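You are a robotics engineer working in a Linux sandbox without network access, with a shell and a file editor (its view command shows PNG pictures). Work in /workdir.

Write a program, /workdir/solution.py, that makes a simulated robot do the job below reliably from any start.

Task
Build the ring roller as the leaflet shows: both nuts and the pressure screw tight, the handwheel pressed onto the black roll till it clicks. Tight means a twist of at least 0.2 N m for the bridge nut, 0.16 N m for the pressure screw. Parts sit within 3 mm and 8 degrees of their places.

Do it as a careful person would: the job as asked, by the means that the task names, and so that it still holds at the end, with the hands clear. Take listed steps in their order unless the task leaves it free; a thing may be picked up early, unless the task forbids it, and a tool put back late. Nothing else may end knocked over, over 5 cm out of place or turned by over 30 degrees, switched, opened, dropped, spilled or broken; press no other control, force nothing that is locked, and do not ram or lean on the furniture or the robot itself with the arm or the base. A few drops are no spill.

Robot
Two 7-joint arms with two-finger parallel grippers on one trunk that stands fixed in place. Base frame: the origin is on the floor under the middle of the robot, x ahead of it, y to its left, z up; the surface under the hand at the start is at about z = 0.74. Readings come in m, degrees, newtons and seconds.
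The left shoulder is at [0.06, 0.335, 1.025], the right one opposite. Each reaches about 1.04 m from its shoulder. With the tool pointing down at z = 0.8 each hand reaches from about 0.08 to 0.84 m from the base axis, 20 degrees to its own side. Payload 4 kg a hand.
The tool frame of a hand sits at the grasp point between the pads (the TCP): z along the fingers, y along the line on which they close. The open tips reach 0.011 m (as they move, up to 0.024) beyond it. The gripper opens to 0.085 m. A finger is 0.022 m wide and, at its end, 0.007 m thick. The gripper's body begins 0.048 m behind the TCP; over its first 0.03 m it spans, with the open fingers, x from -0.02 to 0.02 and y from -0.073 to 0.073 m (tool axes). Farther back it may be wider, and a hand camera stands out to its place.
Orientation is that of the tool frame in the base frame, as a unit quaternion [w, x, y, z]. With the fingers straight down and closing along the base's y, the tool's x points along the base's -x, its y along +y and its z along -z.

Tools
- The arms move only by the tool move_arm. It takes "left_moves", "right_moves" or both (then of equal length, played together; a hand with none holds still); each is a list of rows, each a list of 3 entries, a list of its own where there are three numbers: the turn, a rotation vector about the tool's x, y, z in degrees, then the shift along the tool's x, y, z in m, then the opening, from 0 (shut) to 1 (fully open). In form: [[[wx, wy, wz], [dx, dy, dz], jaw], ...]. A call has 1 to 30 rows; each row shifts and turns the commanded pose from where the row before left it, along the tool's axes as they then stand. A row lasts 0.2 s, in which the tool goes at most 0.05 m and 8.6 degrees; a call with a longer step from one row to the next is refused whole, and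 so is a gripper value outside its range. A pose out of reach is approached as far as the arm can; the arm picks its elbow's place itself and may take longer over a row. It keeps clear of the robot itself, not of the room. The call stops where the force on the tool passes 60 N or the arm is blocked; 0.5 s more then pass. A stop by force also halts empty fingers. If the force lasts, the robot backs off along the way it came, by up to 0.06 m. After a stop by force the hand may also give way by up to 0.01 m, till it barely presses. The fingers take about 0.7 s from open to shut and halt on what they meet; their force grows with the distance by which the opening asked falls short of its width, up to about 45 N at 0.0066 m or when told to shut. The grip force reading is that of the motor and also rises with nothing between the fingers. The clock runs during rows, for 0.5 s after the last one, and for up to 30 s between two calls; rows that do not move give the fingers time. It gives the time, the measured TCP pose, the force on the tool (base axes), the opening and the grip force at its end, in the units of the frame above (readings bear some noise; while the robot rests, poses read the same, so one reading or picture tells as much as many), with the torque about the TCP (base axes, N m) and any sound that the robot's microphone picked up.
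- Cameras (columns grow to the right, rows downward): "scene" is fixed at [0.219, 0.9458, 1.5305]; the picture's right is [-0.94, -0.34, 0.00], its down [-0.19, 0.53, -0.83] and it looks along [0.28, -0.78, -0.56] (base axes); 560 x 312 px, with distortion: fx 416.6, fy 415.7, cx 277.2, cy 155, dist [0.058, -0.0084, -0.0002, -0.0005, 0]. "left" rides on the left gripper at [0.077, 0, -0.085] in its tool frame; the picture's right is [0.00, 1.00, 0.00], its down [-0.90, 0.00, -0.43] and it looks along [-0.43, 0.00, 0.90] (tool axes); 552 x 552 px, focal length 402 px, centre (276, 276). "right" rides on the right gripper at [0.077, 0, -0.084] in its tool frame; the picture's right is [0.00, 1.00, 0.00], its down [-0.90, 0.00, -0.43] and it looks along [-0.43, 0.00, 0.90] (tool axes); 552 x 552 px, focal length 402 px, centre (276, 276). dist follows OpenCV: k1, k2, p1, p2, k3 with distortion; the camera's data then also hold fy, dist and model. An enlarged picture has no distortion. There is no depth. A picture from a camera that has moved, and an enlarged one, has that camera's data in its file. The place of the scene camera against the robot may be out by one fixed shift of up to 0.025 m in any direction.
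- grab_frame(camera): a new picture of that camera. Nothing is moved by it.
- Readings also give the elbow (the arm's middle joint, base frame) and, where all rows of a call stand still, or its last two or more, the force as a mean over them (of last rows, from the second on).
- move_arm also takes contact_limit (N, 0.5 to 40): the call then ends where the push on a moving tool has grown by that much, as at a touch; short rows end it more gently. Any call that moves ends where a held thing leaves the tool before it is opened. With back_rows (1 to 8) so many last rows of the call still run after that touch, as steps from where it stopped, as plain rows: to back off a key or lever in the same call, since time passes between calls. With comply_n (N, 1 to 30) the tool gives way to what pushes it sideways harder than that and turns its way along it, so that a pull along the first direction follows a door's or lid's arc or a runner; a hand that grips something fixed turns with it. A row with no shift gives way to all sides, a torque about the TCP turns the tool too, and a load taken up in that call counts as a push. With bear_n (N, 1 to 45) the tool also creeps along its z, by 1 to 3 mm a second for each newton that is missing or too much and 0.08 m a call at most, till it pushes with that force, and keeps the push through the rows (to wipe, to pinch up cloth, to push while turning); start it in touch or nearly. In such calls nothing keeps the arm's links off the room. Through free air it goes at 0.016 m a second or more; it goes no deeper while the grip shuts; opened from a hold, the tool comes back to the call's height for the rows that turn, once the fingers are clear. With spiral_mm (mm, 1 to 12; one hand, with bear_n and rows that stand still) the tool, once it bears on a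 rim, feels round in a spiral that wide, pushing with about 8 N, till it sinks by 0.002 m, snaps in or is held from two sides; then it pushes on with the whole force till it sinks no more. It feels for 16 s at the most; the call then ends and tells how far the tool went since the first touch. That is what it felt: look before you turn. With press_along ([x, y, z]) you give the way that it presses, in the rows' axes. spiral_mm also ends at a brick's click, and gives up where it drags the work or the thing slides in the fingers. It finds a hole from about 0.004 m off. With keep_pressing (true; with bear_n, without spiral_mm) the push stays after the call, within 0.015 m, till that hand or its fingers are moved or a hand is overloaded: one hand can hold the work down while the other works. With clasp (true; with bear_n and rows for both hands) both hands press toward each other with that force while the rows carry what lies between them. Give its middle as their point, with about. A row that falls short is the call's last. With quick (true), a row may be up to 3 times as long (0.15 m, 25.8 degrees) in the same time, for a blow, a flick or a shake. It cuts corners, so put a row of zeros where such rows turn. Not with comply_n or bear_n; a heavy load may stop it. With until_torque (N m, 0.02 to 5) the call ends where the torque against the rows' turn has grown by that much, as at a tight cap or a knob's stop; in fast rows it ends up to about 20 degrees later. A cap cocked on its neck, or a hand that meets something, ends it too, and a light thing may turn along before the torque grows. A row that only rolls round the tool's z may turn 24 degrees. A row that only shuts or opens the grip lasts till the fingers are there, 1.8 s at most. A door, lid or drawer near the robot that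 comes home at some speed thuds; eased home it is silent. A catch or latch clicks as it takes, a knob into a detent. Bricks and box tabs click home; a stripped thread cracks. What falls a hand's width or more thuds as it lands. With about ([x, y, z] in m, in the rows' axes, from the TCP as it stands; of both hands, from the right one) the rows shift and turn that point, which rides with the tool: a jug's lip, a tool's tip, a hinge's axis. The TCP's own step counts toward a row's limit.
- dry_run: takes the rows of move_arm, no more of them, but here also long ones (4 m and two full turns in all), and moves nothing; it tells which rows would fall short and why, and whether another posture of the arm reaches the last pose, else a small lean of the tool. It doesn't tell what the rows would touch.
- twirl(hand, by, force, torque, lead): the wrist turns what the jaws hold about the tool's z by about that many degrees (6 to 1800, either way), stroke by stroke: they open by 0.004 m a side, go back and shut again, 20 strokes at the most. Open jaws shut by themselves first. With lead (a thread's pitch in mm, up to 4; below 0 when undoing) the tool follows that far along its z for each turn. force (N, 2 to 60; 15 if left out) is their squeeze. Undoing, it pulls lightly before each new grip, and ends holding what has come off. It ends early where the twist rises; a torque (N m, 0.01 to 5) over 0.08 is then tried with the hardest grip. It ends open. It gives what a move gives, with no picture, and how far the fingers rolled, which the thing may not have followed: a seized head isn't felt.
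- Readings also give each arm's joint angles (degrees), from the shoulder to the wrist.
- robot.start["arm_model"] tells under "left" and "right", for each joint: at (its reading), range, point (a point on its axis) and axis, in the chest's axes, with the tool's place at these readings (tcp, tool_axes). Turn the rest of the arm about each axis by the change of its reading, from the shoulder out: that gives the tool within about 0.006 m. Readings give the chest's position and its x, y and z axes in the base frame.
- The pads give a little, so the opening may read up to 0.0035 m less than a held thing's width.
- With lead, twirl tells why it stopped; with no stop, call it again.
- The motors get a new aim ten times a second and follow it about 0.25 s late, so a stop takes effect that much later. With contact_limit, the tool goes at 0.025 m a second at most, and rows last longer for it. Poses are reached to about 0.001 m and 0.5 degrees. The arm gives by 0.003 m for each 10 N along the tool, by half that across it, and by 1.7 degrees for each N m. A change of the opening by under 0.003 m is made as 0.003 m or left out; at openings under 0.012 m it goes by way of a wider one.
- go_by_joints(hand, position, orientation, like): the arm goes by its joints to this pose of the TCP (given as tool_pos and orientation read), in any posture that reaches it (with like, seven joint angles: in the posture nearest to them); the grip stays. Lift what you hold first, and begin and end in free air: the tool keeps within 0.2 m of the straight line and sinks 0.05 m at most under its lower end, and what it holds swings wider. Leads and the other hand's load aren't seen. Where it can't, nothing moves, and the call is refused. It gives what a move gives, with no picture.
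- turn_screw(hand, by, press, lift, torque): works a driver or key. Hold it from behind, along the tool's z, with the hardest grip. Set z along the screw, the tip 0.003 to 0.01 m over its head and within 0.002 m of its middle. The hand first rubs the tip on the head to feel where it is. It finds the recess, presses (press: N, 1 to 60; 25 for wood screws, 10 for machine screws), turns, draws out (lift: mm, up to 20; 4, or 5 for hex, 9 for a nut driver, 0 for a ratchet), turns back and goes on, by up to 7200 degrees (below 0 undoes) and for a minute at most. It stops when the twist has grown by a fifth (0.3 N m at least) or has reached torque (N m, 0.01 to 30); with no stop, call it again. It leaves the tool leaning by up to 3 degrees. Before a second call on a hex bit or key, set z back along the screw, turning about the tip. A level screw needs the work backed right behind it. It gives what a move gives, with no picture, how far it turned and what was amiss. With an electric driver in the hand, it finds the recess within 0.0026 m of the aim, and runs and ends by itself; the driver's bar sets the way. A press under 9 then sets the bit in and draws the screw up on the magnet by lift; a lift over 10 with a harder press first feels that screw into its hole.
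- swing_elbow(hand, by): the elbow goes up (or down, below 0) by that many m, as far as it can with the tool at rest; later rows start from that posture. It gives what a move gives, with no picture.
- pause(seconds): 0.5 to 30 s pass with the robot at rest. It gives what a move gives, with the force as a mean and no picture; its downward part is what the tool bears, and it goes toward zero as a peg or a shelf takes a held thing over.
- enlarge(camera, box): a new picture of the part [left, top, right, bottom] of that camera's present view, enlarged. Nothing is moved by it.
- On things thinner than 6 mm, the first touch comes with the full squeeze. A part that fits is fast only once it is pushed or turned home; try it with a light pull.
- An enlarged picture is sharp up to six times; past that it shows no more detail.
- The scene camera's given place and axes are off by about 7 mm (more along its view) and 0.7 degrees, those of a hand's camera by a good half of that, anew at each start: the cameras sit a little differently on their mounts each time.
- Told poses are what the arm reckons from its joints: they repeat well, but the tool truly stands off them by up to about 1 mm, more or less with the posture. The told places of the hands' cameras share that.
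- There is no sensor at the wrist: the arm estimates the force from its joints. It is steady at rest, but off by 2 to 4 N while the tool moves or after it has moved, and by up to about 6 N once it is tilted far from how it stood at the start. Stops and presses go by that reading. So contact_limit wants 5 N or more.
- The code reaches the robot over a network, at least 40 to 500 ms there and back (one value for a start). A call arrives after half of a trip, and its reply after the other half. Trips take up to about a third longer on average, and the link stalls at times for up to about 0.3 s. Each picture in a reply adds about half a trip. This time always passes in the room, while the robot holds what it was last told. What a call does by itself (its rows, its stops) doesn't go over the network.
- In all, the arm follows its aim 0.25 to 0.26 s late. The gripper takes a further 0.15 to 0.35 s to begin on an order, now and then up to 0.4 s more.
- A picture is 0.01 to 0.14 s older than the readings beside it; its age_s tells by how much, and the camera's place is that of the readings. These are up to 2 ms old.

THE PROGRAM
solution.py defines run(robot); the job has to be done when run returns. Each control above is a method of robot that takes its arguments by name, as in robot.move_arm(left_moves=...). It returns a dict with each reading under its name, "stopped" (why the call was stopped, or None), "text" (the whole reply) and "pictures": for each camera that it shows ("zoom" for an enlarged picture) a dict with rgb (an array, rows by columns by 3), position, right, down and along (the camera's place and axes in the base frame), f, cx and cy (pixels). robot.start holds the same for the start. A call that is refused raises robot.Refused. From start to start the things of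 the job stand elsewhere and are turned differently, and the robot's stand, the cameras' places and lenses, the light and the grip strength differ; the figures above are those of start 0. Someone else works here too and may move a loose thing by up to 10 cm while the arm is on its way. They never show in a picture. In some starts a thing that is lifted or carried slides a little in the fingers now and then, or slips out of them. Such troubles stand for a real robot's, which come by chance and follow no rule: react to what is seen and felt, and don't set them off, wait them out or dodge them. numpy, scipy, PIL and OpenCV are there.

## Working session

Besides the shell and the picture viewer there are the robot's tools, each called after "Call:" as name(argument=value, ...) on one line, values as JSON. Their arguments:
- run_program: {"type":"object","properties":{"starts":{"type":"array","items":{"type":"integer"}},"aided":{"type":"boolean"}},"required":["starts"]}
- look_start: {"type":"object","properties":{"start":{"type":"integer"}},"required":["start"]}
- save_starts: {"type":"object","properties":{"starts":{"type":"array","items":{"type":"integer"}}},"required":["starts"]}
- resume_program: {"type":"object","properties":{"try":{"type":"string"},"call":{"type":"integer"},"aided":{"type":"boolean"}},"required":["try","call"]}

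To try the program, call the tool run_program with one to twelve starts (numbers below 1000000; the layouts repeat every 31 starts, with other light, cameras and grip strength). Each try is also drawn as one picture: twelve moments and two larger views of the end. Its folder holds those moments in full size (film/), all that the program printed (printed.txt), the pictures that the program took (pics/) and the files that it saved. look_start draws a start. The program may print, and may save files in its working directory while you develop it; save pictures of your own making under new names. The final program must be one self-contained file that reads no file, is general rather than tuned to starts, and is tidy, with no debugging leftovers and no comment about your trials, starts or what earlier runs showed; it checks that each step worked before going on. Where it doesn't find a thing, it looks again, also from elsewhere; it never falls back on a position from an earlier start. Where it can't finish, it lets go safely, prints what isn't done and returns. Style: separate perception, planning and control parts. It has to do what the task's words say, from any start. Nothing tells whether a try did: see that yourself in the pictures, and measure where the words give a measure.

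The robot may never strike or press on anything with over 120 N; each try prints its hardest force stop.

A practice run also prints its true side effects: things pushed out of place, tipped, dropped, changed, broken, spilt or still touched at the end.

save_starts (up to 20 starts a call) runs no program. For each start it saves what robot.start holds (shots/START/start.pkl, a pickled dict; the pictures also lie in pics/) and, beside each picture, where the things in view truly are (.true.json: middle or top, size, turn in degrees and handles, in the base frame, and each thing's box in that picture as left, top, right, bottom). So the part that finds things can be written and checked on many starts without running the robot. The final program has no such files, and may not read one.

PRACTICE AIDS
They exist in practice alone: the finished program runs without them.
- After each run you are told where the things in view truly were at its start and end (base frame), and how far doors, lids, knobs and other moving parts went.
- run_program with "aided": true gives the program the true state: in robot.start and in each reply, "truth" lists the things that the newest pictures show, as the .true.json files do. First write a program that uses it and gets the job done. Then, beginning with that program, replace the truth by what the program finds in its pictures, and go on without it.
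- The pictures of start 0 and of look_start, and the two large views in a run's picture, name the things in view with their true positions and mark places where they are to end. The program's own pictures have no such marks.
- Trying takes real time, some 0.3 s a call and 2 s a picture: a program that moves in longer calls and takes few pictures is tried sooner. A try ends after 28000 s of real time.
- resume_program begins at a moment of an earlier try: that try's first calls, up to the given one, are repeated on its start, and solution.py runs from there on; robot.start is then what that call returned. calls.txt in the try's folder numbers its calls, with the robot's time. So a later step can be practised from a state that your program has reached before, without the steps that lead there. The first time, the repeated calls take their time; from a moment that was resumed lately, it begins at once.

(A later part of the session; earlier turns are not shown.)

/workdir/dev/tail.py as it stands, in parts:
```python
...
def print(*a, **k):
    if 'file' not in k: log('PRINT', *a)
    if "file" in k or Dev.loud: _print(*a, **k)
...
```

View /workdir/dev/m1.png

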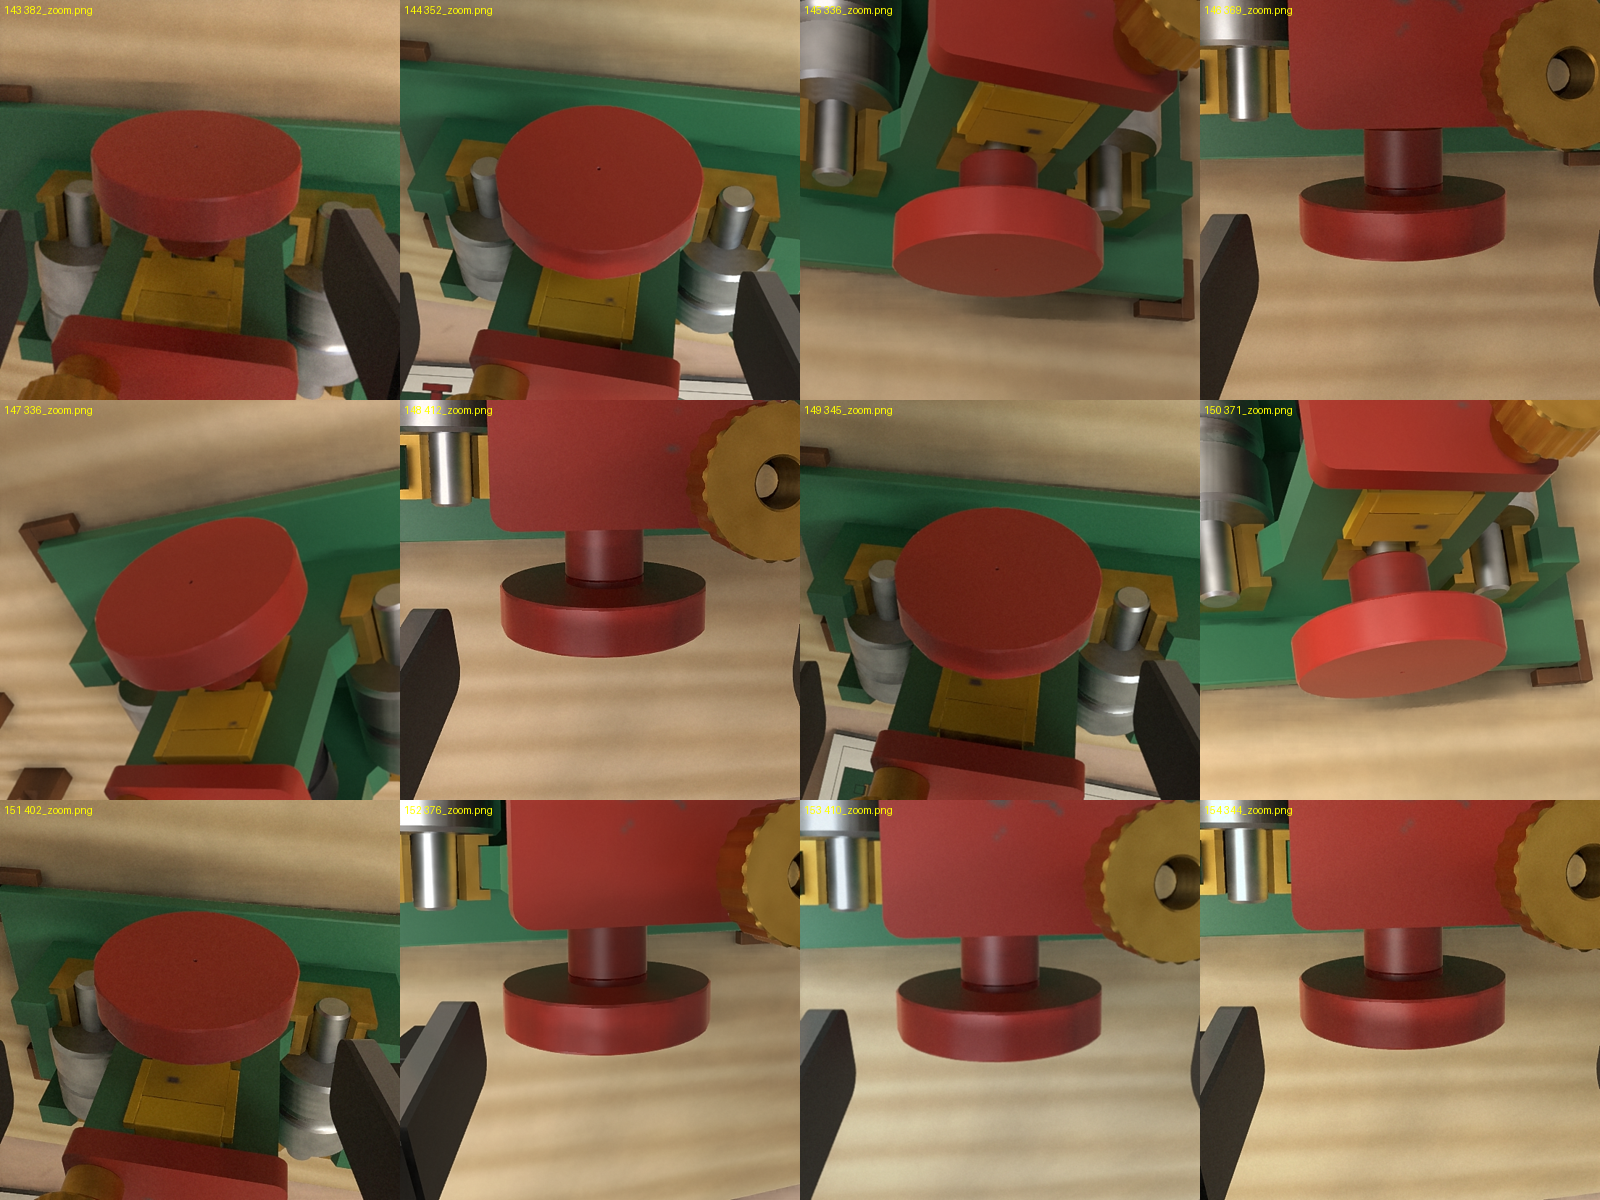

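View /workdir/dev/m3.png

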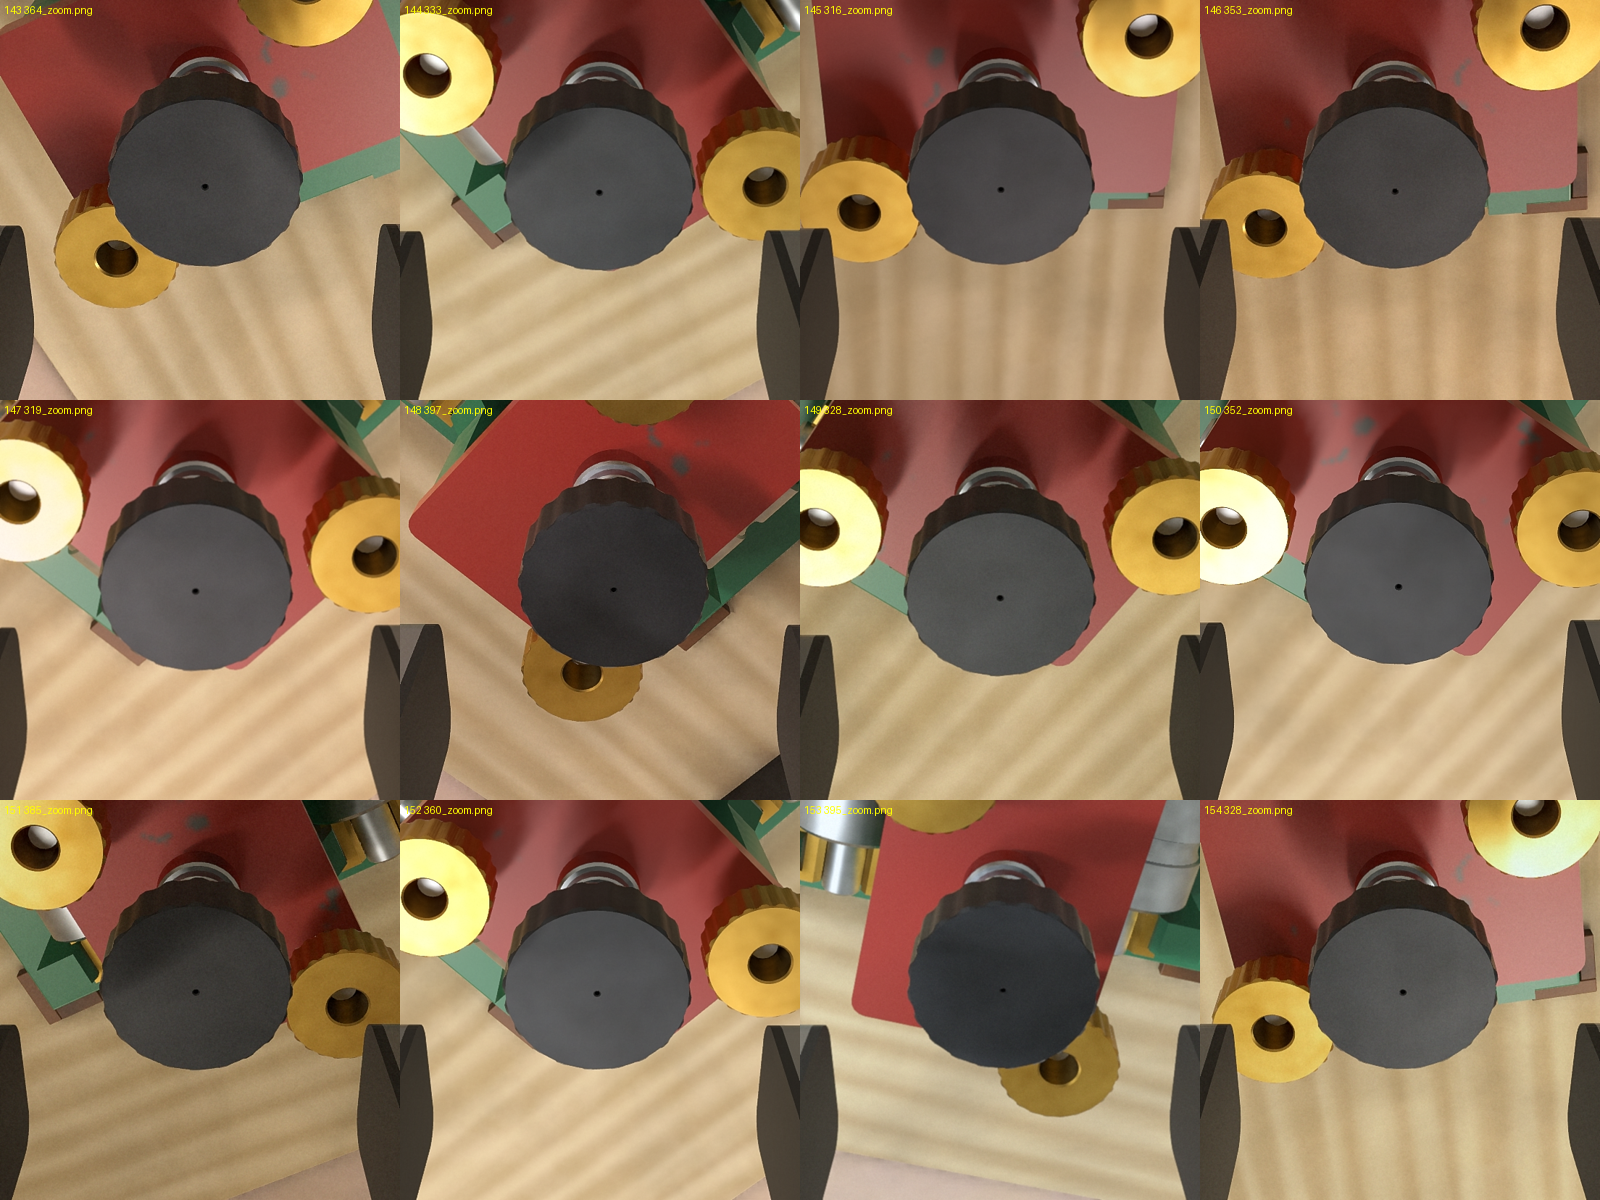

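```bash
cd /workdir && cat dev/mont.py; cat runs/023_start151/printed.txt; python3 - <<'E'
from PIL import Image, ImageDraw
import glob
fs=sorted(glob.glob('runs/023_start151/pics/*.png'))
print(len(fs),[f.split('/')[-1][:-4] for f in fs])
E
```

```text
"montage of a try's pictures: mont.py run:start first last [size]"
import sys,glob,os
from PIL import Image, ImageDraw
r,s=sys.argv[1].split(':'); d=f'/workdir/runs/{int(r):03d}_start{s}/pics'
if ',' in sys.argv[2]:
    want=[int(x) for x in sys.argv[2].split(',') if x]; W=int(sys.argv[3]) if len(sys.argv)>3 else 300
else:
    want=range(int(sys.argv[2]),int(sys.argv[3])+1); W=int(sys.argv[4]) if len(sys.argv)>4 else 300
fs=[f for f in sorted(glob.glob(d+'/*.png')) if int(os.path.basename(f)[:3]) in want]
c=min(len(fs),1500//W); im=Image.new('RGB',(W*c,W*((len(fs)+c-1)//c)))
for i,f in enumerate(fs):
    p=Image.open(f).convert('RGB').resize((W,W)); ImageDraw.Draw(p).text((4,4),os.path.basename(f)[:-4],fill='cyan'); im.paste(p,(i%c*W,i//c*W))
im.save('/workdir/dev/m2.png'); print(len(fs))
back middle block: the fingers did not shut on the bearing block as planned
back middle block: the bearing block can't be made out in the fingers
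The ring roller is built.
103 ['000_left', '000_right', '000_scene', '002_right', '006_zoom', '010_zoom', '014_zoom', '018_left', '023_zoom', '026_zoom', '029_zoom', '033_left', '036_left', '038_left', '039_zoom', '040_zoom', '042_zoom', '043_zoom', '044_zoom', '048_right', '049_zoom', '050_zoom', '053_right', '054_zoom', '055_zoom', '056_zoom', '058_zoom', '061_left', '062_zoom', '063_zoom', '064_zoom', '067_left', '068_zoom', '070_left', '073_left', '074_zoom', '077_zoom', '083_zoom', '088_zoom', '092_zoom', '098_zoom', '103_zoom', '107_zoom', '113_zoom', '118_zoom', '120_zoom', '128_zoom', '132_zoom', '136_zoom', '142_zoom', '146_zoom', '148_zoom', '154_zoom', '158_zoom', '162_zoom', '166_right', '167_zoom', '171_zoom', '178_zoom', '185_zoom', '192_zoom', '194_zoom', '200_zoom', '205_zoom', '210_zoom', '212_zoom', '217_zoom', '224_zoom', '230_zoom', '235_zoom', '240_zoom', '245_zoom', '247_zoom', '252_zoom', '257_zoom', '259_zoom', '264_zoom', '268_zoom', '273_zoom', '275_zoom', '280_zoom', '284_zoom', '287_zoom', '293_zoom', '298_zoom', '305_zoom', '312_zoom', '319_zoom', '321_zoom', '326_zoom', '332_zoom', '338_zoom', '345_zoom', '351_zoom', '354_zoom', '359_zoom', '366_zoom', '372_zoom', '379_zoom', '385_zoom', '388_zoom', '395_zoom', '402_zoom']
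```

```bash
cd /workdir && python3 dev/mont.py 23:151 154 212 370
```

```text
14
```

View /workdir/dev/m2.png

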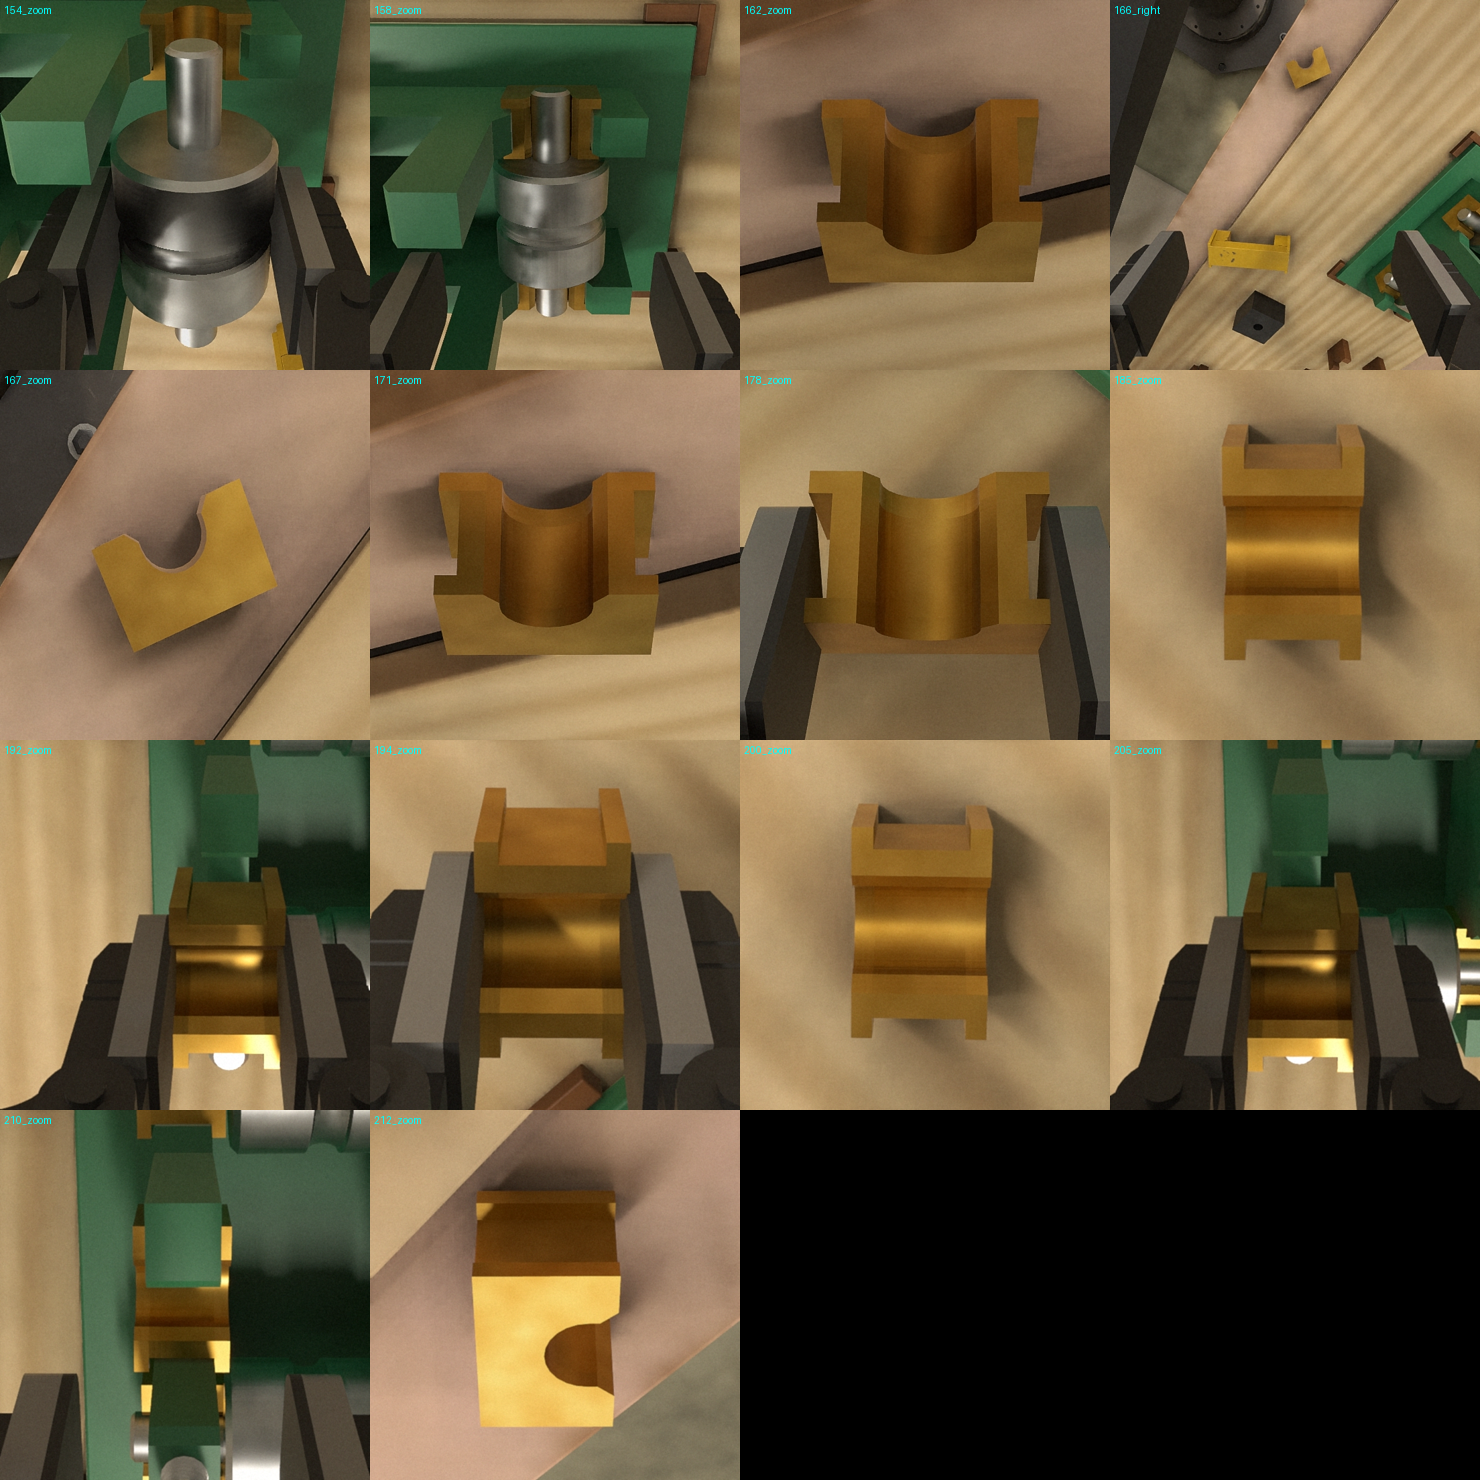

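Call:
run_program(starts=[155,156,157,158,159,160,161,162,163,164,165,166])

```text
start 155: the program ran to its end; ended at 1181 s after 317 calls; force stops 0; side effects: none; picture: runs/024_start155/film.png
truly, at the start (base frame, m): bearing block middle [0.701, -0.031, 0.76], turned 165.0 degrees; bearing block middle [0.482, 0.045, 0.76], turned 115.0 degrees; bearing block middle [0.764, 0.094, 0.749], turned 109.0 degrees; bearing block middle [0.618, 0.092, 0.76], turned 11.0 degrees; bearing block middle [0.687, 0.132, 0.76], turned -90.0 degrees; bearing block middle [0.531, 0.065, 0.76], turned 121.0 degrees; idler roll middle [0.659, -0.352, 0.774], turned -90.0 degrees; idler roll middle [0.659, -0.432, 0.774], turned -90.0 degrees; drive roll middle [0.65, -0.512, 0.774], turned -90.0 degrees; pressure yoke middle [0.406, 0.027, 0.76], turned -112.0 degrees; bridge plate middle [0.434, 0.167, 0.758], turned 93.0 degrees; bridge nut middle [0.575, 0.262, 0.761], turned 17.0 degrees; bridge nut middle [0.526, 0.195, 0.761], turned -27.0 degrees; pressure screw middle [0.729, -0.5, 0.758], turned -3.0 degrees; roller frame middle [0.6, -0.157, 0.813], turned -90.0 degrees; screw stand middle [0.504, -0.351, 0.763], turned -90.0 degrees
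truly, at the end (base frame, m): bearing block middle [0.571, -0.2, 0.786], turned 90.0 degrees; bearing block middle [0.631, -0.201, 0.786], turned -90.0 degrees; bearing block middle [0.57, -0.156, 0.812], turned 90.0 degrees; bearing block middle [0.571, -0.112, 0.786], turned 90.0 degrees; bearing block middle [0.631, -0.157, 0.812], turned -90.0 degrees; bearing block middle [0.631, -0.112, 0.786], turned 90.0 degrees; idler roll middle [0.601, -0.201, 0.791], turned -90.0 degrees; idler roll middle [0.601, -0.112, 0.791], turned -90.0 degrees; drive roll middle [0.593, -0.156, 0.817], turned -90.0 degrees; pressure yoke middle [0.601, -0.156, 0.836], turned -90.0 degrees; bridge plate middle [0.6, -0.157, 0.862], turned 90.0 degrees; bridge nut middle [0.57, -0.176, 0.873], turned 41.0 degrees; bridge nut middle [0.631, -0.137, 0.873], turned 167.0 degrees; pressure screw middle [0.6, -0.157, 0.88], turned 61.0 degrees; handwheel middle [0.542, -0.156, 0.817], turned -90.0 degrees; screw stand middle [0.504, -0.351, 0.763], turned -90.0 degrees
The ring roller is built.

start 156: the program ran to its end; ended at 1234 s after 322 calls; force stops 0; side effects: none; picture: runs/024_start156/film.png
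truly, at the start (base frame, m): bearing block middle [0.543, -0.029, 0.76], turned -149.0 degrees; bearing block middle [0.577, -0.114, 0.76], turned -17.0 degrees; bearing block middle [0.804, 0.063, 0.76], turned -91.0 degrees; bearing block middle [0.747, 0.068, 0.76], turned -21.0 degrees; bearing block middle [0.86, 0.035, 0.749], turned 73.0 degrees; bearing block middle [0.529, 0.075, 0.76], turned 20.0 degrees; idler roll middle [0.714, -0.385, 0.774], turned -97.0 degrees; idler roll middle [0.705, -0.465, 0.774], turned -97.0 degrees; drive roll middle [0.687, -0.543, 0.774], turned -97.0 degrees; pressure yoke middle [0.481, -0.249, 0.76], turned -130.0 degrees; bridge plate middle [0.545, 0.252, 0.758], turned -45.0 degrees; bridge nut middle [0.77, 0.183, 0.761], turned -124.0 degrees; bridge nut middle [0.715, 0.122, 0.761], turned 166.0 degrees; pressure screw middle [0.602, -0.325, 0.762], turned 139.0 degrees; handwheel middle [0.547, -0.542, 0.779], turned -97.0 degrees; screw stand middle [0.561, -0.367, 0.763], turned -97.0 degrees
truly, at the end (base frame, m): bearing block middle [0.654, -0.137, 0.786], turned 83.0 degrees; bearing block middle [0.708, -0.188, 0.812], turned -97.0 degrees; bearing block middle [0.643, -0.225, 0.786], turned 83.0 degrees; bearing block middle [0.648, -0.18, 0.812], turned 83.0 degrees; idler roll middle [0.673, -0.229, 0.791], turned -97.0 degrees; idler roll middle [0.684, -0.141, 0.791], turned -97.0 degrees; drive roll middle [0.67, -0.184, 0.817], turned -97.0 degrees; pressure yoke middle [0.679, -0.184, 0.836], turned -97.0 degrees; bridge plate middle [0.679, -0.184, 0.862], turned -97.0 degrees; bridge nut middle [0.646, -0.2, 0.873], turned 161.0 degrees; bridge nut middle [0.71, -0.168, 0.873], turned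 -177.0 degrees; pressure screw middle [0.679, -0.184, 0.88], turned -62.0 degrees; handwheel middle [0.62, -0.178, 0.817], turned -97.0 degrees; screw stand middle [0.561, -0.367, 0.763], turned -97.0 degrees
The ring roller is built.

start 157: the program ran to its end; ended at 1161 s after 302 calls; force stops 0; side effects: none; picture: runs/024_start157/film.png
truly, at the start (base frame, m): bearing block middle [0.69, -0.101, 0.76], turned 41.0 degrees; bearing block middle [0.449, -0.103, 0.76], turned -12.0 degrees; bearing block middle [0.663, 0.177, 0.76], turned -126.0 degrees; bearing block middle [0.364, 0.269, 0.76], turned 125.0 degrees; bearing block middle [0.559, 0.169, 0.76], turned 134.0 degrees; bearing block middle [0.539, 0.216, 0.76], turned 122.0 degrees; idler roll middle [0.645, -0.249, 0.774], turned -84.0 degrees; idler roll middle [0.653, -0.328, 0.774], turned -84.0 degrees; drive roll middle [0.652, -0.409, 0.774], turned -84.0 degrees; pressure yoke middle [0.444, 0.08, 0.764], turned -16.0 degrees; bridge plate middle [0.431, 0.175, 0.758], turned -90.0 degrees; bridge nut middle [0.568, 0.34, 0.761], turned 114.0 degrees; bridge nut middle [0.47, 0.321, 0.761], turned 109.0 degrees; pressure screw middle [0.728, -0.298, 0.758], turned -77.0 degrees; handwheel middle [0.515, -0.438, 0.779], turned -84.0 degrees; screw stand middle [0.491, -0.264, 0.763], turned -84.0 degrees
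truly, at the end (base frame, m): bearing block middle [0.531, -0.019, 0.786], turned 96.0 degrees; bearing block middle [0.6, -0.101, 0.786], turned 96.0 degrees; bearing block middle [0.537, -0.063, 0.812], turned 96.0 degrees; bearing block middle [0.54, -0.107, 0.786], turned 96.0 degrees; bearing block middle [0.596, -0.057, 0.812], turned 96.0 degrees; idler roll middle [0.571, -0.105, 0.791], turned -84.0 degrees; idler roll middle [0.561, -0.016, 0.791], turned -84.0 degrees; pressure yoke middle [0.566, -0.06, 0.836], turned -84.0 degrees; bridge plate middle [0.565, -0.06, 0.862], turned -84.0 degrees; bridge nut middle [0.594, -0.037, 0.873], turned 54.0 degrees; bridge nut middle [0.538, -0.083, 0.873], turned -54.0 degrees; pressure screw middle [0.565, -0.06, 0.88], turned -62.0 degrees; handwheel middle [0.508, -0.066, 0.817], turned -84.0 degrees; screw stand middle [0.491, -0.264, 0.763], turned -84.0 degrees; green work t-shirt middle [0.667, 0.52, 0.784], its own corners (two of the hem, then the upper outer ends) [[0.759, 0.537, 0.743], [0.659, 0.501, 0.742], [0.734, 0.656, 0.752], [0.741, 0.468, 0.741]], the middle of its top edge [0.554, 0.541, 0.745], 12% lying open
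The ring roller is built.

start 158: the program ran to its end; ended at 1161 s after 321 calls; force stops 0; side effects: none; picture: runs/024_start158/film.png
truly, at the start (base frame, m): bearing block middle [0.633, -0.013, 0.76], turned -122.0 degrees; bearing block middle [0.379, -0.11, 0.76], turned 76.0 degrees; bearing block middle [0.649, 0.13, 0.76], turned -132.0 degrees; bearing block middle [0.407, 0.316, 0.749], turned -40.0 degrees; bearing block middle [0.353, 0.226, 0.76], turned -115.0 degrees; bearing block middle [0.617, 0.069, 0.76], turned 29.0 degrees; idler roll middle [0.526, -0.354, 0.774], turned -97.0 degrees; idler roll middle [0.517, -0.433, 0.774], turned -97.0 degrees; drive roll middle [0.499, -0.512, 0.774], turned -97.0 degrees; pressure yoke middle [0.317, 0.025, 0.76], turned 130.0 degrees; bridge plate middle [0.347, 0.162, 0.758], turned -93.0 degrees; bridge nut middle [0.431, 0.248, 0.761], turned -113.0 degrees; bridge nut middle [0.515, 0.211, 0.761], turned 74.0 degrees; pressure screw middle [0.613, -0.418, 0.757], turned 4.0 degrees; handwheel middle [0.359, -0.511, 0.779], turned -97.0 degrees; roller frame middle [0.489, -0.153, 0.813], turned -97.0 degrees
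truly, at the end (base frame, m): bearing block middle [0.525, -0.112, 0.786], turned -97.0 degrees; bearing block middle [0.455, -0.193, 0.786], turned -97.0 degrees; bearing block middle [0.465, -0.105, 0.786], turned -97.0 degrees; bearing block middle [0.46, -0.149, 0.812], turned -97.0 degrees; bearing block middle [0.52, -0.156, 0.812], turned -97.0 degrees; bearing block middle [0.514, -0.2, 0.786], turned -96.0 degrees; idler roll middle [0.495, -0.108, 0.791], turned -97.0 degrees; idler roll middle [0.485, -0.197, 0.791], turned -96.0 degrees; pressure yoke middle [0.489, -0.153, 0.836], turned -97.0 degrees; bridge plate middle [0.49, -0.153, 0.862], turned 84.0 degrees; bridge nut middle [0.457, -0.169, 0.873], turned -109.0 degrees; bridge nut middle [0.522, -0.136, 0.873], turned 41.0 degrees; handwheel middle [0.431, -0.146, 0.817], turned -97.0 degrees; screw stand middle [0.373, -0.336, 0.763], turned -97.0 degrees; green work t-shirt middle [0.712, 0.393, 0.784], its own corners (two of the hem, then the upper outer ends) [[0.806, 0.39, 0.743], [0.7, 0.376, 0.742], [0.807, 0.511, 0.752], [0.773, 0.326, 0.741]], the middle of its top edge [0.606, 0.437, 0.745], 12% lying open
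back right block: the bearing block slipped out of the fingers
The ring roller is built.

start 159: the program ran to its end; ended at 1741 s after 580 calls; force stops 0; side effects: none; picture: runs/024_start159/film.png
truly, at the start (base frame, m): bearing block middle [0.456, -0.08, 0.76], turned -64.0 degrees; bearing block middle [0.726, -0.088, 0.76], turned -145.0 degrees; bearing block middle [0.672, 0.086, 0.76], turned -131.0 degrees; bearing block middle [0.453, 0.139, 0.76], turned 96.0 degrees; bearing block middle [0.64, 0.134, 0.76], turned -27.0 degrees; bearing block middle [0.441, 0.274, 0.76], turned 45.0 degrees; idler roll middle [0.693, -0.335, 0.774], turned -89.0 degrees; idler roll middle [0.694, -0.414, 0.774], turned -89.0 degrees; drive roll middle [0.686, -0.495, 0.774], turned -89.0 degrees; pressure yoke middle [0.575, 0.062, 0.764], turned -90.0 degrees; bridge plate middle [0.542, 0.121, 0.758], turned -89.0 degrees; bridge nut middle [0.625, 0.178, 0.761], turned 81.0 degrees; bridge nut middle [0.723, 0.212, 0.761], turned -66.0 degrees; pressure screw middle [0.71, -0.628, 0.752], turned 16.0 degrees; handwheel middle [0.547, -0.512, 0.779], turned -89.0 degrees; screw stand middle [0.538, -0.336, 0.763], turned -89.0 degrees
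truly, at the end (base frame, m): bearing block middle [0.601, -0.184, 0.786], turned 91.0 degrees; bearing block middle [0.601, -0.14, 0.812], turned 90.0 degrees; bearing block middle [0.6, -0.096, 0.786], turned 91.0 degrees; idler roll middle [0.631, -0.095, 0.791], turned -89.0 degrees; idler roll middle [0.632, -0.184, 0.791], turned -89.0 degrees; drive roll middle [0.622, -0.139, 0.817], turned -89.0 degrees; pressure yoke middle [0.631, -0.139, 0.836], turned -89.0 degrees; bridge plate middle [0.63, -0.139, 0.862], turned -89.0 degrees; bridge nut middle [0.66, -0.119, 0.873], turned 95.0 degrees; bridge nut middle [0.601, -0.16, 0.873], turned -34.0 degrees; pressure screw middle [0.63, -0.139, 0.88], turned -78.0 degrees; handwheel middle [0.572, -0.14, 0.817], turned -89.0 degrees
back left block: the bearing block slipped out of the fingers
front middle block: the bearing block lies differently
front middle block: the bearing block lies differently
front middle block: the bearing block is not seen where it was
front middle block: no bearing block is in sight and in reach
front middle block: the bearing block is not seen where it was
front middle block: the bearing block is not seen where it was
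front middle block: the bearing block lies differently
front middle block: the bearing block lies differently
front nut: the bridge nut slipped out of the fingers
The ring roller is built.

start 160: the program ran to its end; ended at 1118 s after 295 calls; force stops 0; side effects: none; picture: runs/024_start160/film.png
truly, at the start (base frame, m): bearing block middle [0.65, -0.086, 0.76], turned 13.0 degrees; bearing block middle [0.445, -0.117, 0.76], turned -169.0 degrees; bearing block middle [0.43, 0.177, 0.76], turned -41.0 degrees; bearing block middle [0.542, 0.146, 0.76], turned -85.0 degrees; bearing block middle [0.481, 0.139, 0.76], turned 73.0 degrees; bearing block middle [0.337, 0.185, 0.76], turned -80.0 degrees; idler roll middle [0.608, -0.272, 0.774], turned -85.0 degrees; idler roll middle [0.615, -0.352, 0.774], turned -85.0 degrees; drive roll middle [0.612, -0.433, 0.774], turned -85.0 degrees; pressure yoke middle [0.344, 0.058, 0.76], turned 134.0 degrees; bridge plate middle [0.343, 0.323, 0.758], turned -82.0 degrees; bridge nut middle [0.609, 0.302, 0.761], turned 5.0 degrees; bridge nut middle [0.429, 0.315, 0.761], turned -8.0 degrees; pressure screw middle [0.501, -0.298, 0.762], turned 11.0 degrees; handwheel middle [0.475, -0.459, 0.779], turned -85.0 degrees; screw stand middle [0.454, -0.284, 0.763], turned -85.0 degrees
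truly, at the end (base frame, m): bearing block middle [0.506, -0.129, 0.786], turned -85.0 degrees; bearing block middle [0.566, -0.124, 0.786], turned -85.0 degrees; bearing block middle [0.498, -0.041, 0.786], turned 95.0 degrees; idler roll middle [0.537, -0.127, 0.791], turned -85.0 degrees; idler roll middle [0.528, -0.038, 0.791], turned -85.0 degrees; bridge plate middle [0.532, -0.082, 0.862], turned -85.0 degrees; bridge nut middle [0.561, -0.06, 0.873], turned -45.0 degrees; bridge nut middle [0.504, -0.105, 0.873], turned -174.0 degrees; pressure screw middle [0.532, -0.082, 0.88], turned -114.0 degrees; handwheel middle [0.474, -0.087, 0.817], turned -85.0 degrees; screw stand middle [0.454, -0.284, 0.763], turned -85.0 degrees; green work t-shirt middle [0.643, 0.496, 0.784], its own corners (two of the hem, then the upper outer ends) [[0.736, 0.512, 0.743], [0.635, 0.477, 0.742], [0.713, 0.631, 0.752], [0.717, 0.442, 0.741]], the middle of its top edge [0.531, 0.519, 0.745], 12% lying open
yoke: the yoke lies differently
The ring roller is built.

start 161: the program ran to its end; ended at 1227 s after 310 calls; force stops 0; side effects: none; picture: runs/024_start161/film.png
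truly, at the start (base frame, m): bearing block middle [0.663, -0.016, 0.76], turned -1.0 degrees; bearing block middle [0.764, 0.002, 0.76], turned -11.0 degrees; bearing block middle [0.765, 0.07, 0.76], turned -90.0 degrees; bearing block middle [0.704, 0.12, 0.76], turned -7.0 degrees; bearing block middle [0.764, 0.132, 0.76], turned -90.0 degrees; bearing block middle [0.803, 0.131, 0.76], turned 139.0 degrees; idler roll middle [0.741, -0.352, 0.774], turned -90.0 degrees; idler roll middle [0.741, -0.432, 0.774], turned -90.0 degrees; drive roll middle [0.733, -0.512, 0.774], turned -90.0 degrees; pressure yoke middle [0.488, -0.046, 0.76], turned -106.0 degrees; bridge plate middle [0.627, 0.12, 0.758], turned 70.0 degrees; bridge nut middle [0.709, 0.227, 0.761], turned -34.0 degrees; bridge nut middle [0.563, 0.324, 0.751], turned 143.0 degrees; pressure screw middle [0.577, -0.405, 0.762], turned -170.0 degrees; handwheel middle [0.594, -0.528, 0.779], turned -90.0 degrees; screw stand middle [0.586, -0.352, 0.763], turned -90.0 degrees
truly, at the end (base frame, m): bearing block middle [0.711, -0.113, 0.786], turned 90.0 degrees; bearing block middle [0.65, -0.113, 0.786], turned 90.0 degrees; idler roll middle [0.681, -0.113, 0.791], turned -90.0 degrees; drive roll middle [0.672, -0.157, 0.817], turned -90.0 degrees; pressure yoke middle [0.681, -0.157, 0.836], turned -89.0 degrees; bridge plate middle [0.68, -0.157, 0.862], turned 90.0 degrees; bridge nut middle [0.65, -0.177, 0.873], turned -42.0 degrees; pressure screw middle [0.68, -0.157, 0.88], turned 71.0 degrees; handwheel middle [0.622, -0.157, 0.817], turned -90.0 degrees; screw stand middle [0.586, -0.352, 0.763], turned -90.0 degrees
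The ring roller is built.

start 162: the program ran to its end; ended at 1179 s after 304 calls; force stops 0; side effects: none; picture: runs/024_start162/film.png
truly, at the start (base frame, m): bearing block middle [0.567, -0.015, 0.76], turned 159.0 degrees; bearing block middle [0.779, 0.007, 0.76], turned 65.0 degrees; bearing block middle [0.694, 0.1, 0.76], turned -93.0 degrees; bearing block middle [0.519, 0.148, 0.76], turned -150.0 degrees; bearing block middle [0.793, 0.142, 0.76], turned -123.0 degrees; bearing block middle [0.739, 0.093, 0.76], turned -140.0 degrees; idler roll middle [0.701, -0.343, 0.774], turned -95.0 degrees; idler roll middle [0.694, -0.423, 0.774], turned -95.0 degrees; drive roll middle [0.678, -0.502, 0.774], turned -95.0 degrees; pressure yoke middle [0.496, -0.152, 0.764], turned -176.0 degrees; bridge plate middle [0.599, 0.125, 0.758], turned -95.0 degrees; bridge nut middle [0.613, 0.282, 0.761], turned 71.0 degrees; bridge nut middle [0.669, 0.201, 0.761], turned -33.0 degrees; pressure screw middle [0.612, -0.569, 0.758], turned -168.0 degrees; handwheel middle [0.538, -0.505, 0.779], turned -95.0 degrees; screw stand middle [0.547, -0.329, 0.763], turned -95.0 degrees
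truly, at the end (base frame, m): bearing block middle [0.69, -0.146, 0.812], turned 85.0 degrees; bearing block middle [0.626, -0.185, 0.786], turned -95.0 degrees; bearing block middle [0.63, -0.141, 0.812], turned -95.0 degrees; bearing block middle [0.634, -0.097, 0.786], turned 85.0 degrees; idler roll middle [0.665, -0.1, 0.791], turned -95.0 degrees; drive roll middle [0.652, -0.142, 0.817], turned -95.0 degrees; pressure yoke middle [0.661, -0.143, 0.836], turned 85.0 degrees; bridge plate middle [0.661, -0.143, 0.862], turned -95.0 degrees; bridge nut middle [0.692, -0.126, 0.873], turned -1.0 degrees; bridge nut middle [0.628, -0.161, 0.873], turned -106.0 degrees; pressure screw middle [0.661, -0.143, 0.88], turned 166.0 degrees; handwheel middle [0.602, -0.138, 0.817], turned -95.0 degrees; screw stand middle [0.547, -0.329, 0.763], turned -95.0 degrees
The ring roller is built.

start 163: the program ran to its end; ended at 1156 s after 318 calls; force stops 0; side effects: none; picture: runs/024_start163/film.png
truly, at the start (base frame, m): bearing block middle [0.421, 0.057, 0.76], turned -81.0 degrees; bearing block middle [0.418, -0.033, 0.76], turned 50.0 degrees; bearing block middle [0.363, 0.223, 0.76], turned 153.0 degrees; bearing block middle [0.475, 0.16, 0.76], turned -89.0 degrees; bearing block middle [0.57, 0.144, 0.76], turned 1.0 degrees; bearing block middle [0.408, 0.15, 0.76], turned -159.0 degrees; idler roll middle [0.597, -0.316, 0.774], turned -88.0 degrees; idler roll middle [0.6, -0.396, 0.774], turned -88.0 degrees; drive roll middle [0.595, -0.476, 0.774], turned -88.0 degrees; pressure yoke middle [0.629, -0.124, 0.764], turned 163.0 degrees; bridge plate middle [0.324, 0.139, 0.756], turned 177.0 degrees; bridge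 nut middle [0.55, 0.232, 0.761], turned 152.0 degrees; bridge nut middle [0.414, 0.277, 0.761], turned -176.0 degrees; pressure screw middle [0.406, -0.501, 0.766], turned 0.0 degrees; handwheel middle [0.457, -0.497, 0.779], turned -88.0 degrees; screw stand middle [0.442, -0.322, 0.763], turned -88.0 degrees
truly, at the end (base frame, m): bearing block middle [0.498, -0.125, 0.812], turned 92.0 degrees; bearing block middle [0.497, -0.08, 0.786], turned -88.0 degrees; idler roll middle [0.53, -0.168, 0.791], turned -87.0 degrees; idler roll middle [0.527, -0.079, 0.791], turned -88.0 degrees; drive roll middle [0.52, -0.124, 0.817], turned -88.0 degrees; pressure yoke middle [0.528, -0.123, 0.836], turned 92.0 degrees; bridge plate middle [0.529, -0.122, 0.862], turned 93.0 degrees; bridge nut middle [0.557, -0.102, 0.873], turned 158.0 degrees; bridge nut middle [0.499, -0.144, 0.873], turned -137.0 degrees; pressure screw middle [0.529, -0.122, 0.88], turned 137.0 degrees; handwheel middle [0.47, -0.126, 0.817], turned -88.0 degrees; screw stand middle [0.442, -0.322, 0.763], turned -88.0 degrees; green work t-shirt middle [0.662, 0.451, 0.784], its own corners (two of the hem, then the upper outer ends) [[0.755, 0.463, 0.743], [0.653, 0.432, 0.742], [0.737, 0.583, 0.752], [0.733, 0.394, 0.741]], the middle of its top edge [0.55, 0.478, 0.745], 12% lying open
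back middle block: the fingers did not shut on the bearing block as planned
front middle block: the bearing block slipped out of the fingers
The ring roller is built.

start 164: the program ran to its end; ended at 1154 s after 301 calls; force stops 0; side effects: none; picture: runs/024_start164/film.png
truly, at the start (base frame, m): bearing block middle [0.486, -0.129, 0.756], turned 1.0 degrees; bearing block middle [0.547, -0.143, 0.76], turned 32.0 degrees; bearing block middle [0.795, 0.118, 0.76], turned 88.0 degrees; bearing block middle [0.513, 0.166, 0.76], turned 94.0 degrees; bearing block middle [0.747, 0.082, 0.76], turned -127.0 degrees; bearing block middle [0.676, 0.086, 0.76], turned 164.0 degrees; idler roll middle [0.744, -0.379, 0.774], turned -89.0 degrees; idler roll middle [0.746, -0.458, 0.774], turned -89.0 degrees; drive roll middle [0.738, -0.539, 0.774], turned -89.0 degrees; pressure yoke middle [0.469, 0.005, 0.755], turned 16.0 degrees; bridge plate middle [0.592, 0.077, 0.758], turned -89.0 degrees; bridge nut middle [0.693, 0.151, 0.761], turned -13.0 degrees; bridge nut middle [0.761, 0.187, 0.761], turned -94.0 degrees; pressure screw middle [0.646, -0.599, 0.762], turned 160.0 degrees; handwheel middle [0.599, -0.556, 0.779], turned -89.0 degrees; roller frame middle [0.681, -0.184, 0.813], turned -89.0 degrees
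truly, at the end (base frame, m): bearing block middle [0.651, -0.141, 0.786], turned 91.0 degrees; bearing block middle [0.712, -0.228, 0.786], turned -89.0 degrees; bearing block middle [0.651, -0.229, 0.786], turned -89.0 degrees; idler roll middle [0.682, -0.14, 0.791], turned -89.0 degrees; pressure yoke middle [0.682, -0.184, 0.836], turned -89.0 degrees; bridge plate middle [0.682, -0.184, 0.862], turned -89.0 degrees; bridge nut middle [0.711, -0.164, 0.873], turned 11.0 degrees; bridge nut middle [0.652, -0.205, 0.873], turned -170.0 degrees; handwheel middle [0.623, -0.185, 0.817], turned -89.0 degrees
The ring roller is built.

start 165: the program ran to its end; ended at 1126 s after 304 calls; force stops 0; side effects: none; picture: runs/024_start165/film.png
truly, at the start (base frame, m): bearing block middle [0.659, 0.21, 0.76], turned -82.0 degrees; bearing block middle [0.435, 0.19, 0.76], turned -120.0 degrees; bearing block middle [0.677, 0.301, 0.76], turned 7.0 degrees; bearing block middle [0.426, 0.383, 0.76], turned -65.0 degrees; bearing block middle [0.612, 0.319, 0.76], turned -85.0 degrees; bearing block middle [0.738, 0.327, 0.76], turned 144.0 degrees; idler roll middle [0.715, -0.12, 0.774], turned -83.0 degrees; idler roll middle [0.725, -0.2, 0.774], turned -83.0 degrees; drive roll middle [0.725, -0.28, 0.774], turned -83.0 degrees; pressure yoke middle [0.457, -0.038, 0.76], turned -67.0 degrees; bridge plate middle [0.468, 0.314, 0.758], turned 96.0 degrees; bridge nut middle [0.452, 0.488, 0.751], turned 150.0 degrees; bridge nut middle [0.536, 0.37, 0.761], turned -140.0 degrees; pressure screw middle [0.604, -0.171, 0.762], turned 16.0 degrees; handwheel middle [0.589, -0.312, 0.779], turned -83.0 degrees; screw stand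 middle [0.561, -0.138, 0.763], turned -83.0 degrees
truly, at the end (base frame, m): bearing block middle [0.659, 0.114, 0.786], turned 97.0 degrees; bearing block middle [0.664, 0.071, 0.812], turned -83.0 degrees; bearing block middle [0.598, 0.107, 0.786], turned 97.0 degrees; bearing block middle [0.603, 0.064, 0.812], turned -83.0 degrees; bearing block middle [0.669, 0.026, 0.786], turned -83.0 degrees; idler roll middle [0.639, 0.023, 0.791], turned -83.0 degrees; idler roll middle [0.628, 0.111, 0.791], turned -83.0 degrees; drive roll middle [0.626, 0.067, 0.817], turned -83.0 degrees; pressure yoke middle [0.633, 0.067, 0.836], turned -84.0 degrees; bridge plate middle [0.634, 0.067, 0.862], turned 97.0 degrees; bridge nut middle [0.606, 0.044, 0.873], turned 104.0 degrees; bridge nut middle [0.661, 0.09, 0.873], turned 125.0 degrees; pressure screw middle [0.634, 0.067, 0.88], turned 80.0 degrees; handwheel middle [0.576, 0.061, 0.817], turned -83.0 degrees; screw stand middle [0.562, -0.137, 0.763], turned -83.0 degrees
handwheel: the left arm has no clear way
The ring roller is built.

start 166: the program ran to its end; ended at 1238 s after 346 calls; force stops 0; side effects: none; picture: runs/024_start166/film.png
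truly, at the start (base frame, m): bearing block middle [0.34, 0.429, 0.76], turned -71.0 degrees; bearing block middle [0.551, 0.668, 0.749], turned -38.0 degrees; bearing block middle [0.247, 0.531, 0.76], turned 63.0 degrees; bearing block middle [0.402, 0.618, 0.76], turned -74.0 degrees; bearing block middle [0.46, 0.728, 0.76], turned 60.0 degrees; bearing block middle [0.122, 0.616, 0.749], turned 146.0 degrees; idler roll middle [0.711, 0.325, 0.774], turned -51.0 degrees; idler roll middle [0.762, 0.263, 0.774], turned -51.0 degrees; drive roll middle [0.806, 0.196, 0.774], turned -51.0 degrees; pressure yoke middle [0.37, 0.304, 0.755], turned -150.0 degrees; bridge plate middle [0.309, 0.586, 0.758], turned -51.0 degrees; bridge nut middle [0.351, 0.783, 0.761], turned 170.0 degrees; bridge nut middle [0.2, 0.64, 0.761], turned -108.0 degrees; pressure screw middle [0.791, 0.098, 0.758], turned -61.0 degrees; handwheel middle [0.709, 0.095, 0.779], turned -51.0 degrees; roller frame middle [0.541, 0.438, 0.813], turned -51.0 degrees
truly, at the end (base frame, m): bearing block middle [0.545, 0.384, 0.786], turned 130.0 degrees; bearing block middle [0.49, 0.453, 0.786], turned 129.0 degrees; bearing block middle [0.592, 0.423, 0.786], turned 130.0 degrees; bearing block middle [0.518, 0.419, 0.812], turned -51.0 degrees; idler roll middle [0.512, 0.472, 0.791], turned -51.0 degrees; idler roll middle [0.569, 0.404, 0.791], turned -51.0 degrees; drive roll middle [0.535, 0.433, 0.817], turned -50.0 degrees; pressure yoke middle [0.541, 0.438, 0.836], turned 129.0 degrees; bridge plate middle [0.541, 0.437, 0.862], turned -50.0 degrees; bridge nut middle [0.551, 0.472, 0.873], turned 114.0 degrees; bridge nut middle [0.53, 0.403, 0.873], turned -84.0 degrees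; pressure screw middle [0.541, 0.437, 0.88], turned 95.0 degrees; handwheel middle [0.496, 0.401, 0.817], turned -50.0 degrees
The ring roller is built.
```

```bash
cd /workdir && md5sum solution.py && python3 - <<'E'
import glob
fs=sorted(glob.glob('runs/024_start159/pics/*.png'))
print(len(fs),' '.join(f.split('/')[-1][:5] for f in fs))
E
```

```text
32457b90ccafe54ef569537dc831784f  solution.py
232 000_l 000_r 000_s 002_r 006_z 009_z 013_z 017_l 020_z 022_z 026_z 029_l 031_l 032_z 033_z 035_z 038_l 039_z 040_z 041_z 042_z 044_z 045_z 048_l 050_r 051_z 053_z 054_z 057_r 059_z 061_r 064_l 065_z 066_z 070_z 078_r 080_r 081_z 085_z 091_z 096_z 098_z 104_z 109_z 111_z 119_z 123_z 127_z 133_z 138_z 140_z 146_z 150_z 153_z 158_z 163_z 166_z 172_z 177_z 179_z 181_z 185_z 187_l 189_l 190_z 193_l 195_l 196_z 198_r 200_r 202_r 205_r 207_l 209_l 211_l 213_l 215_r 218_r 221_r 222_z 225_r 226_z 229_l 230_z 232_l 234_r 236_r 238_r 240_r 243_l 245_l 247_r 249_r 250_z 252_r 253_z 255_r 258_r 259_z 261_r 263_r 265_r 267_r 269_r 270_z 273_z 275_l 276_z 278_l 279_z 282_l 284_r 286_r 289_r 291_l 293_l 295_l 297_r 299_r 303_r 304_z 307_r 308_z 311_r 312_z 314_l 315_z 319_z 321_l 323_l 325_r 327_r 330_l 332_l 334_l 337_l 339_l 341_r 343_r 345_r 347_r 351_r 352_z 356_l 357_z 359_l 362_r 364_r 366_r 368_r 370_l 371_z 373_l 374_z 377_l 380_r 382_r 384_l 388_l 389_z 391_l 392_z 394_l 395_z 398_l 401_l 404_r 406_r 408_r 410_r 412_r 414_r 416_r 418_r 420_r 423_r 425_r 427_r 429_r 431_l 433_l 435_l 436_z 438_r 440_r 442_r 444_r 446_l 448_l 451_l 452_z 455_z 457_z 459_z 464_z 468_z 471_z 476_z 478_z 482_z 484_z 489_z 494_z 496_z 501_z 505_z 507_z 512_z 517_z 524_z 531_z 537_z 539_z 547_l 548_z 550_z 555_z 561_z 567_z 574_z 580_z 582_z 587_z 593_z 599_z 605_z 611_z 617_z 624_z 626_z 632_z 639_z
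```

```bash
cd /workdir && python3 dev/mont.py 24:159 177,179,181,185,187,189,190,193,195,196,230,273,276,279,315,319,357,371,374,389,392,395,436,451,452,455,457,459,464,468 250
```

```text
30
```

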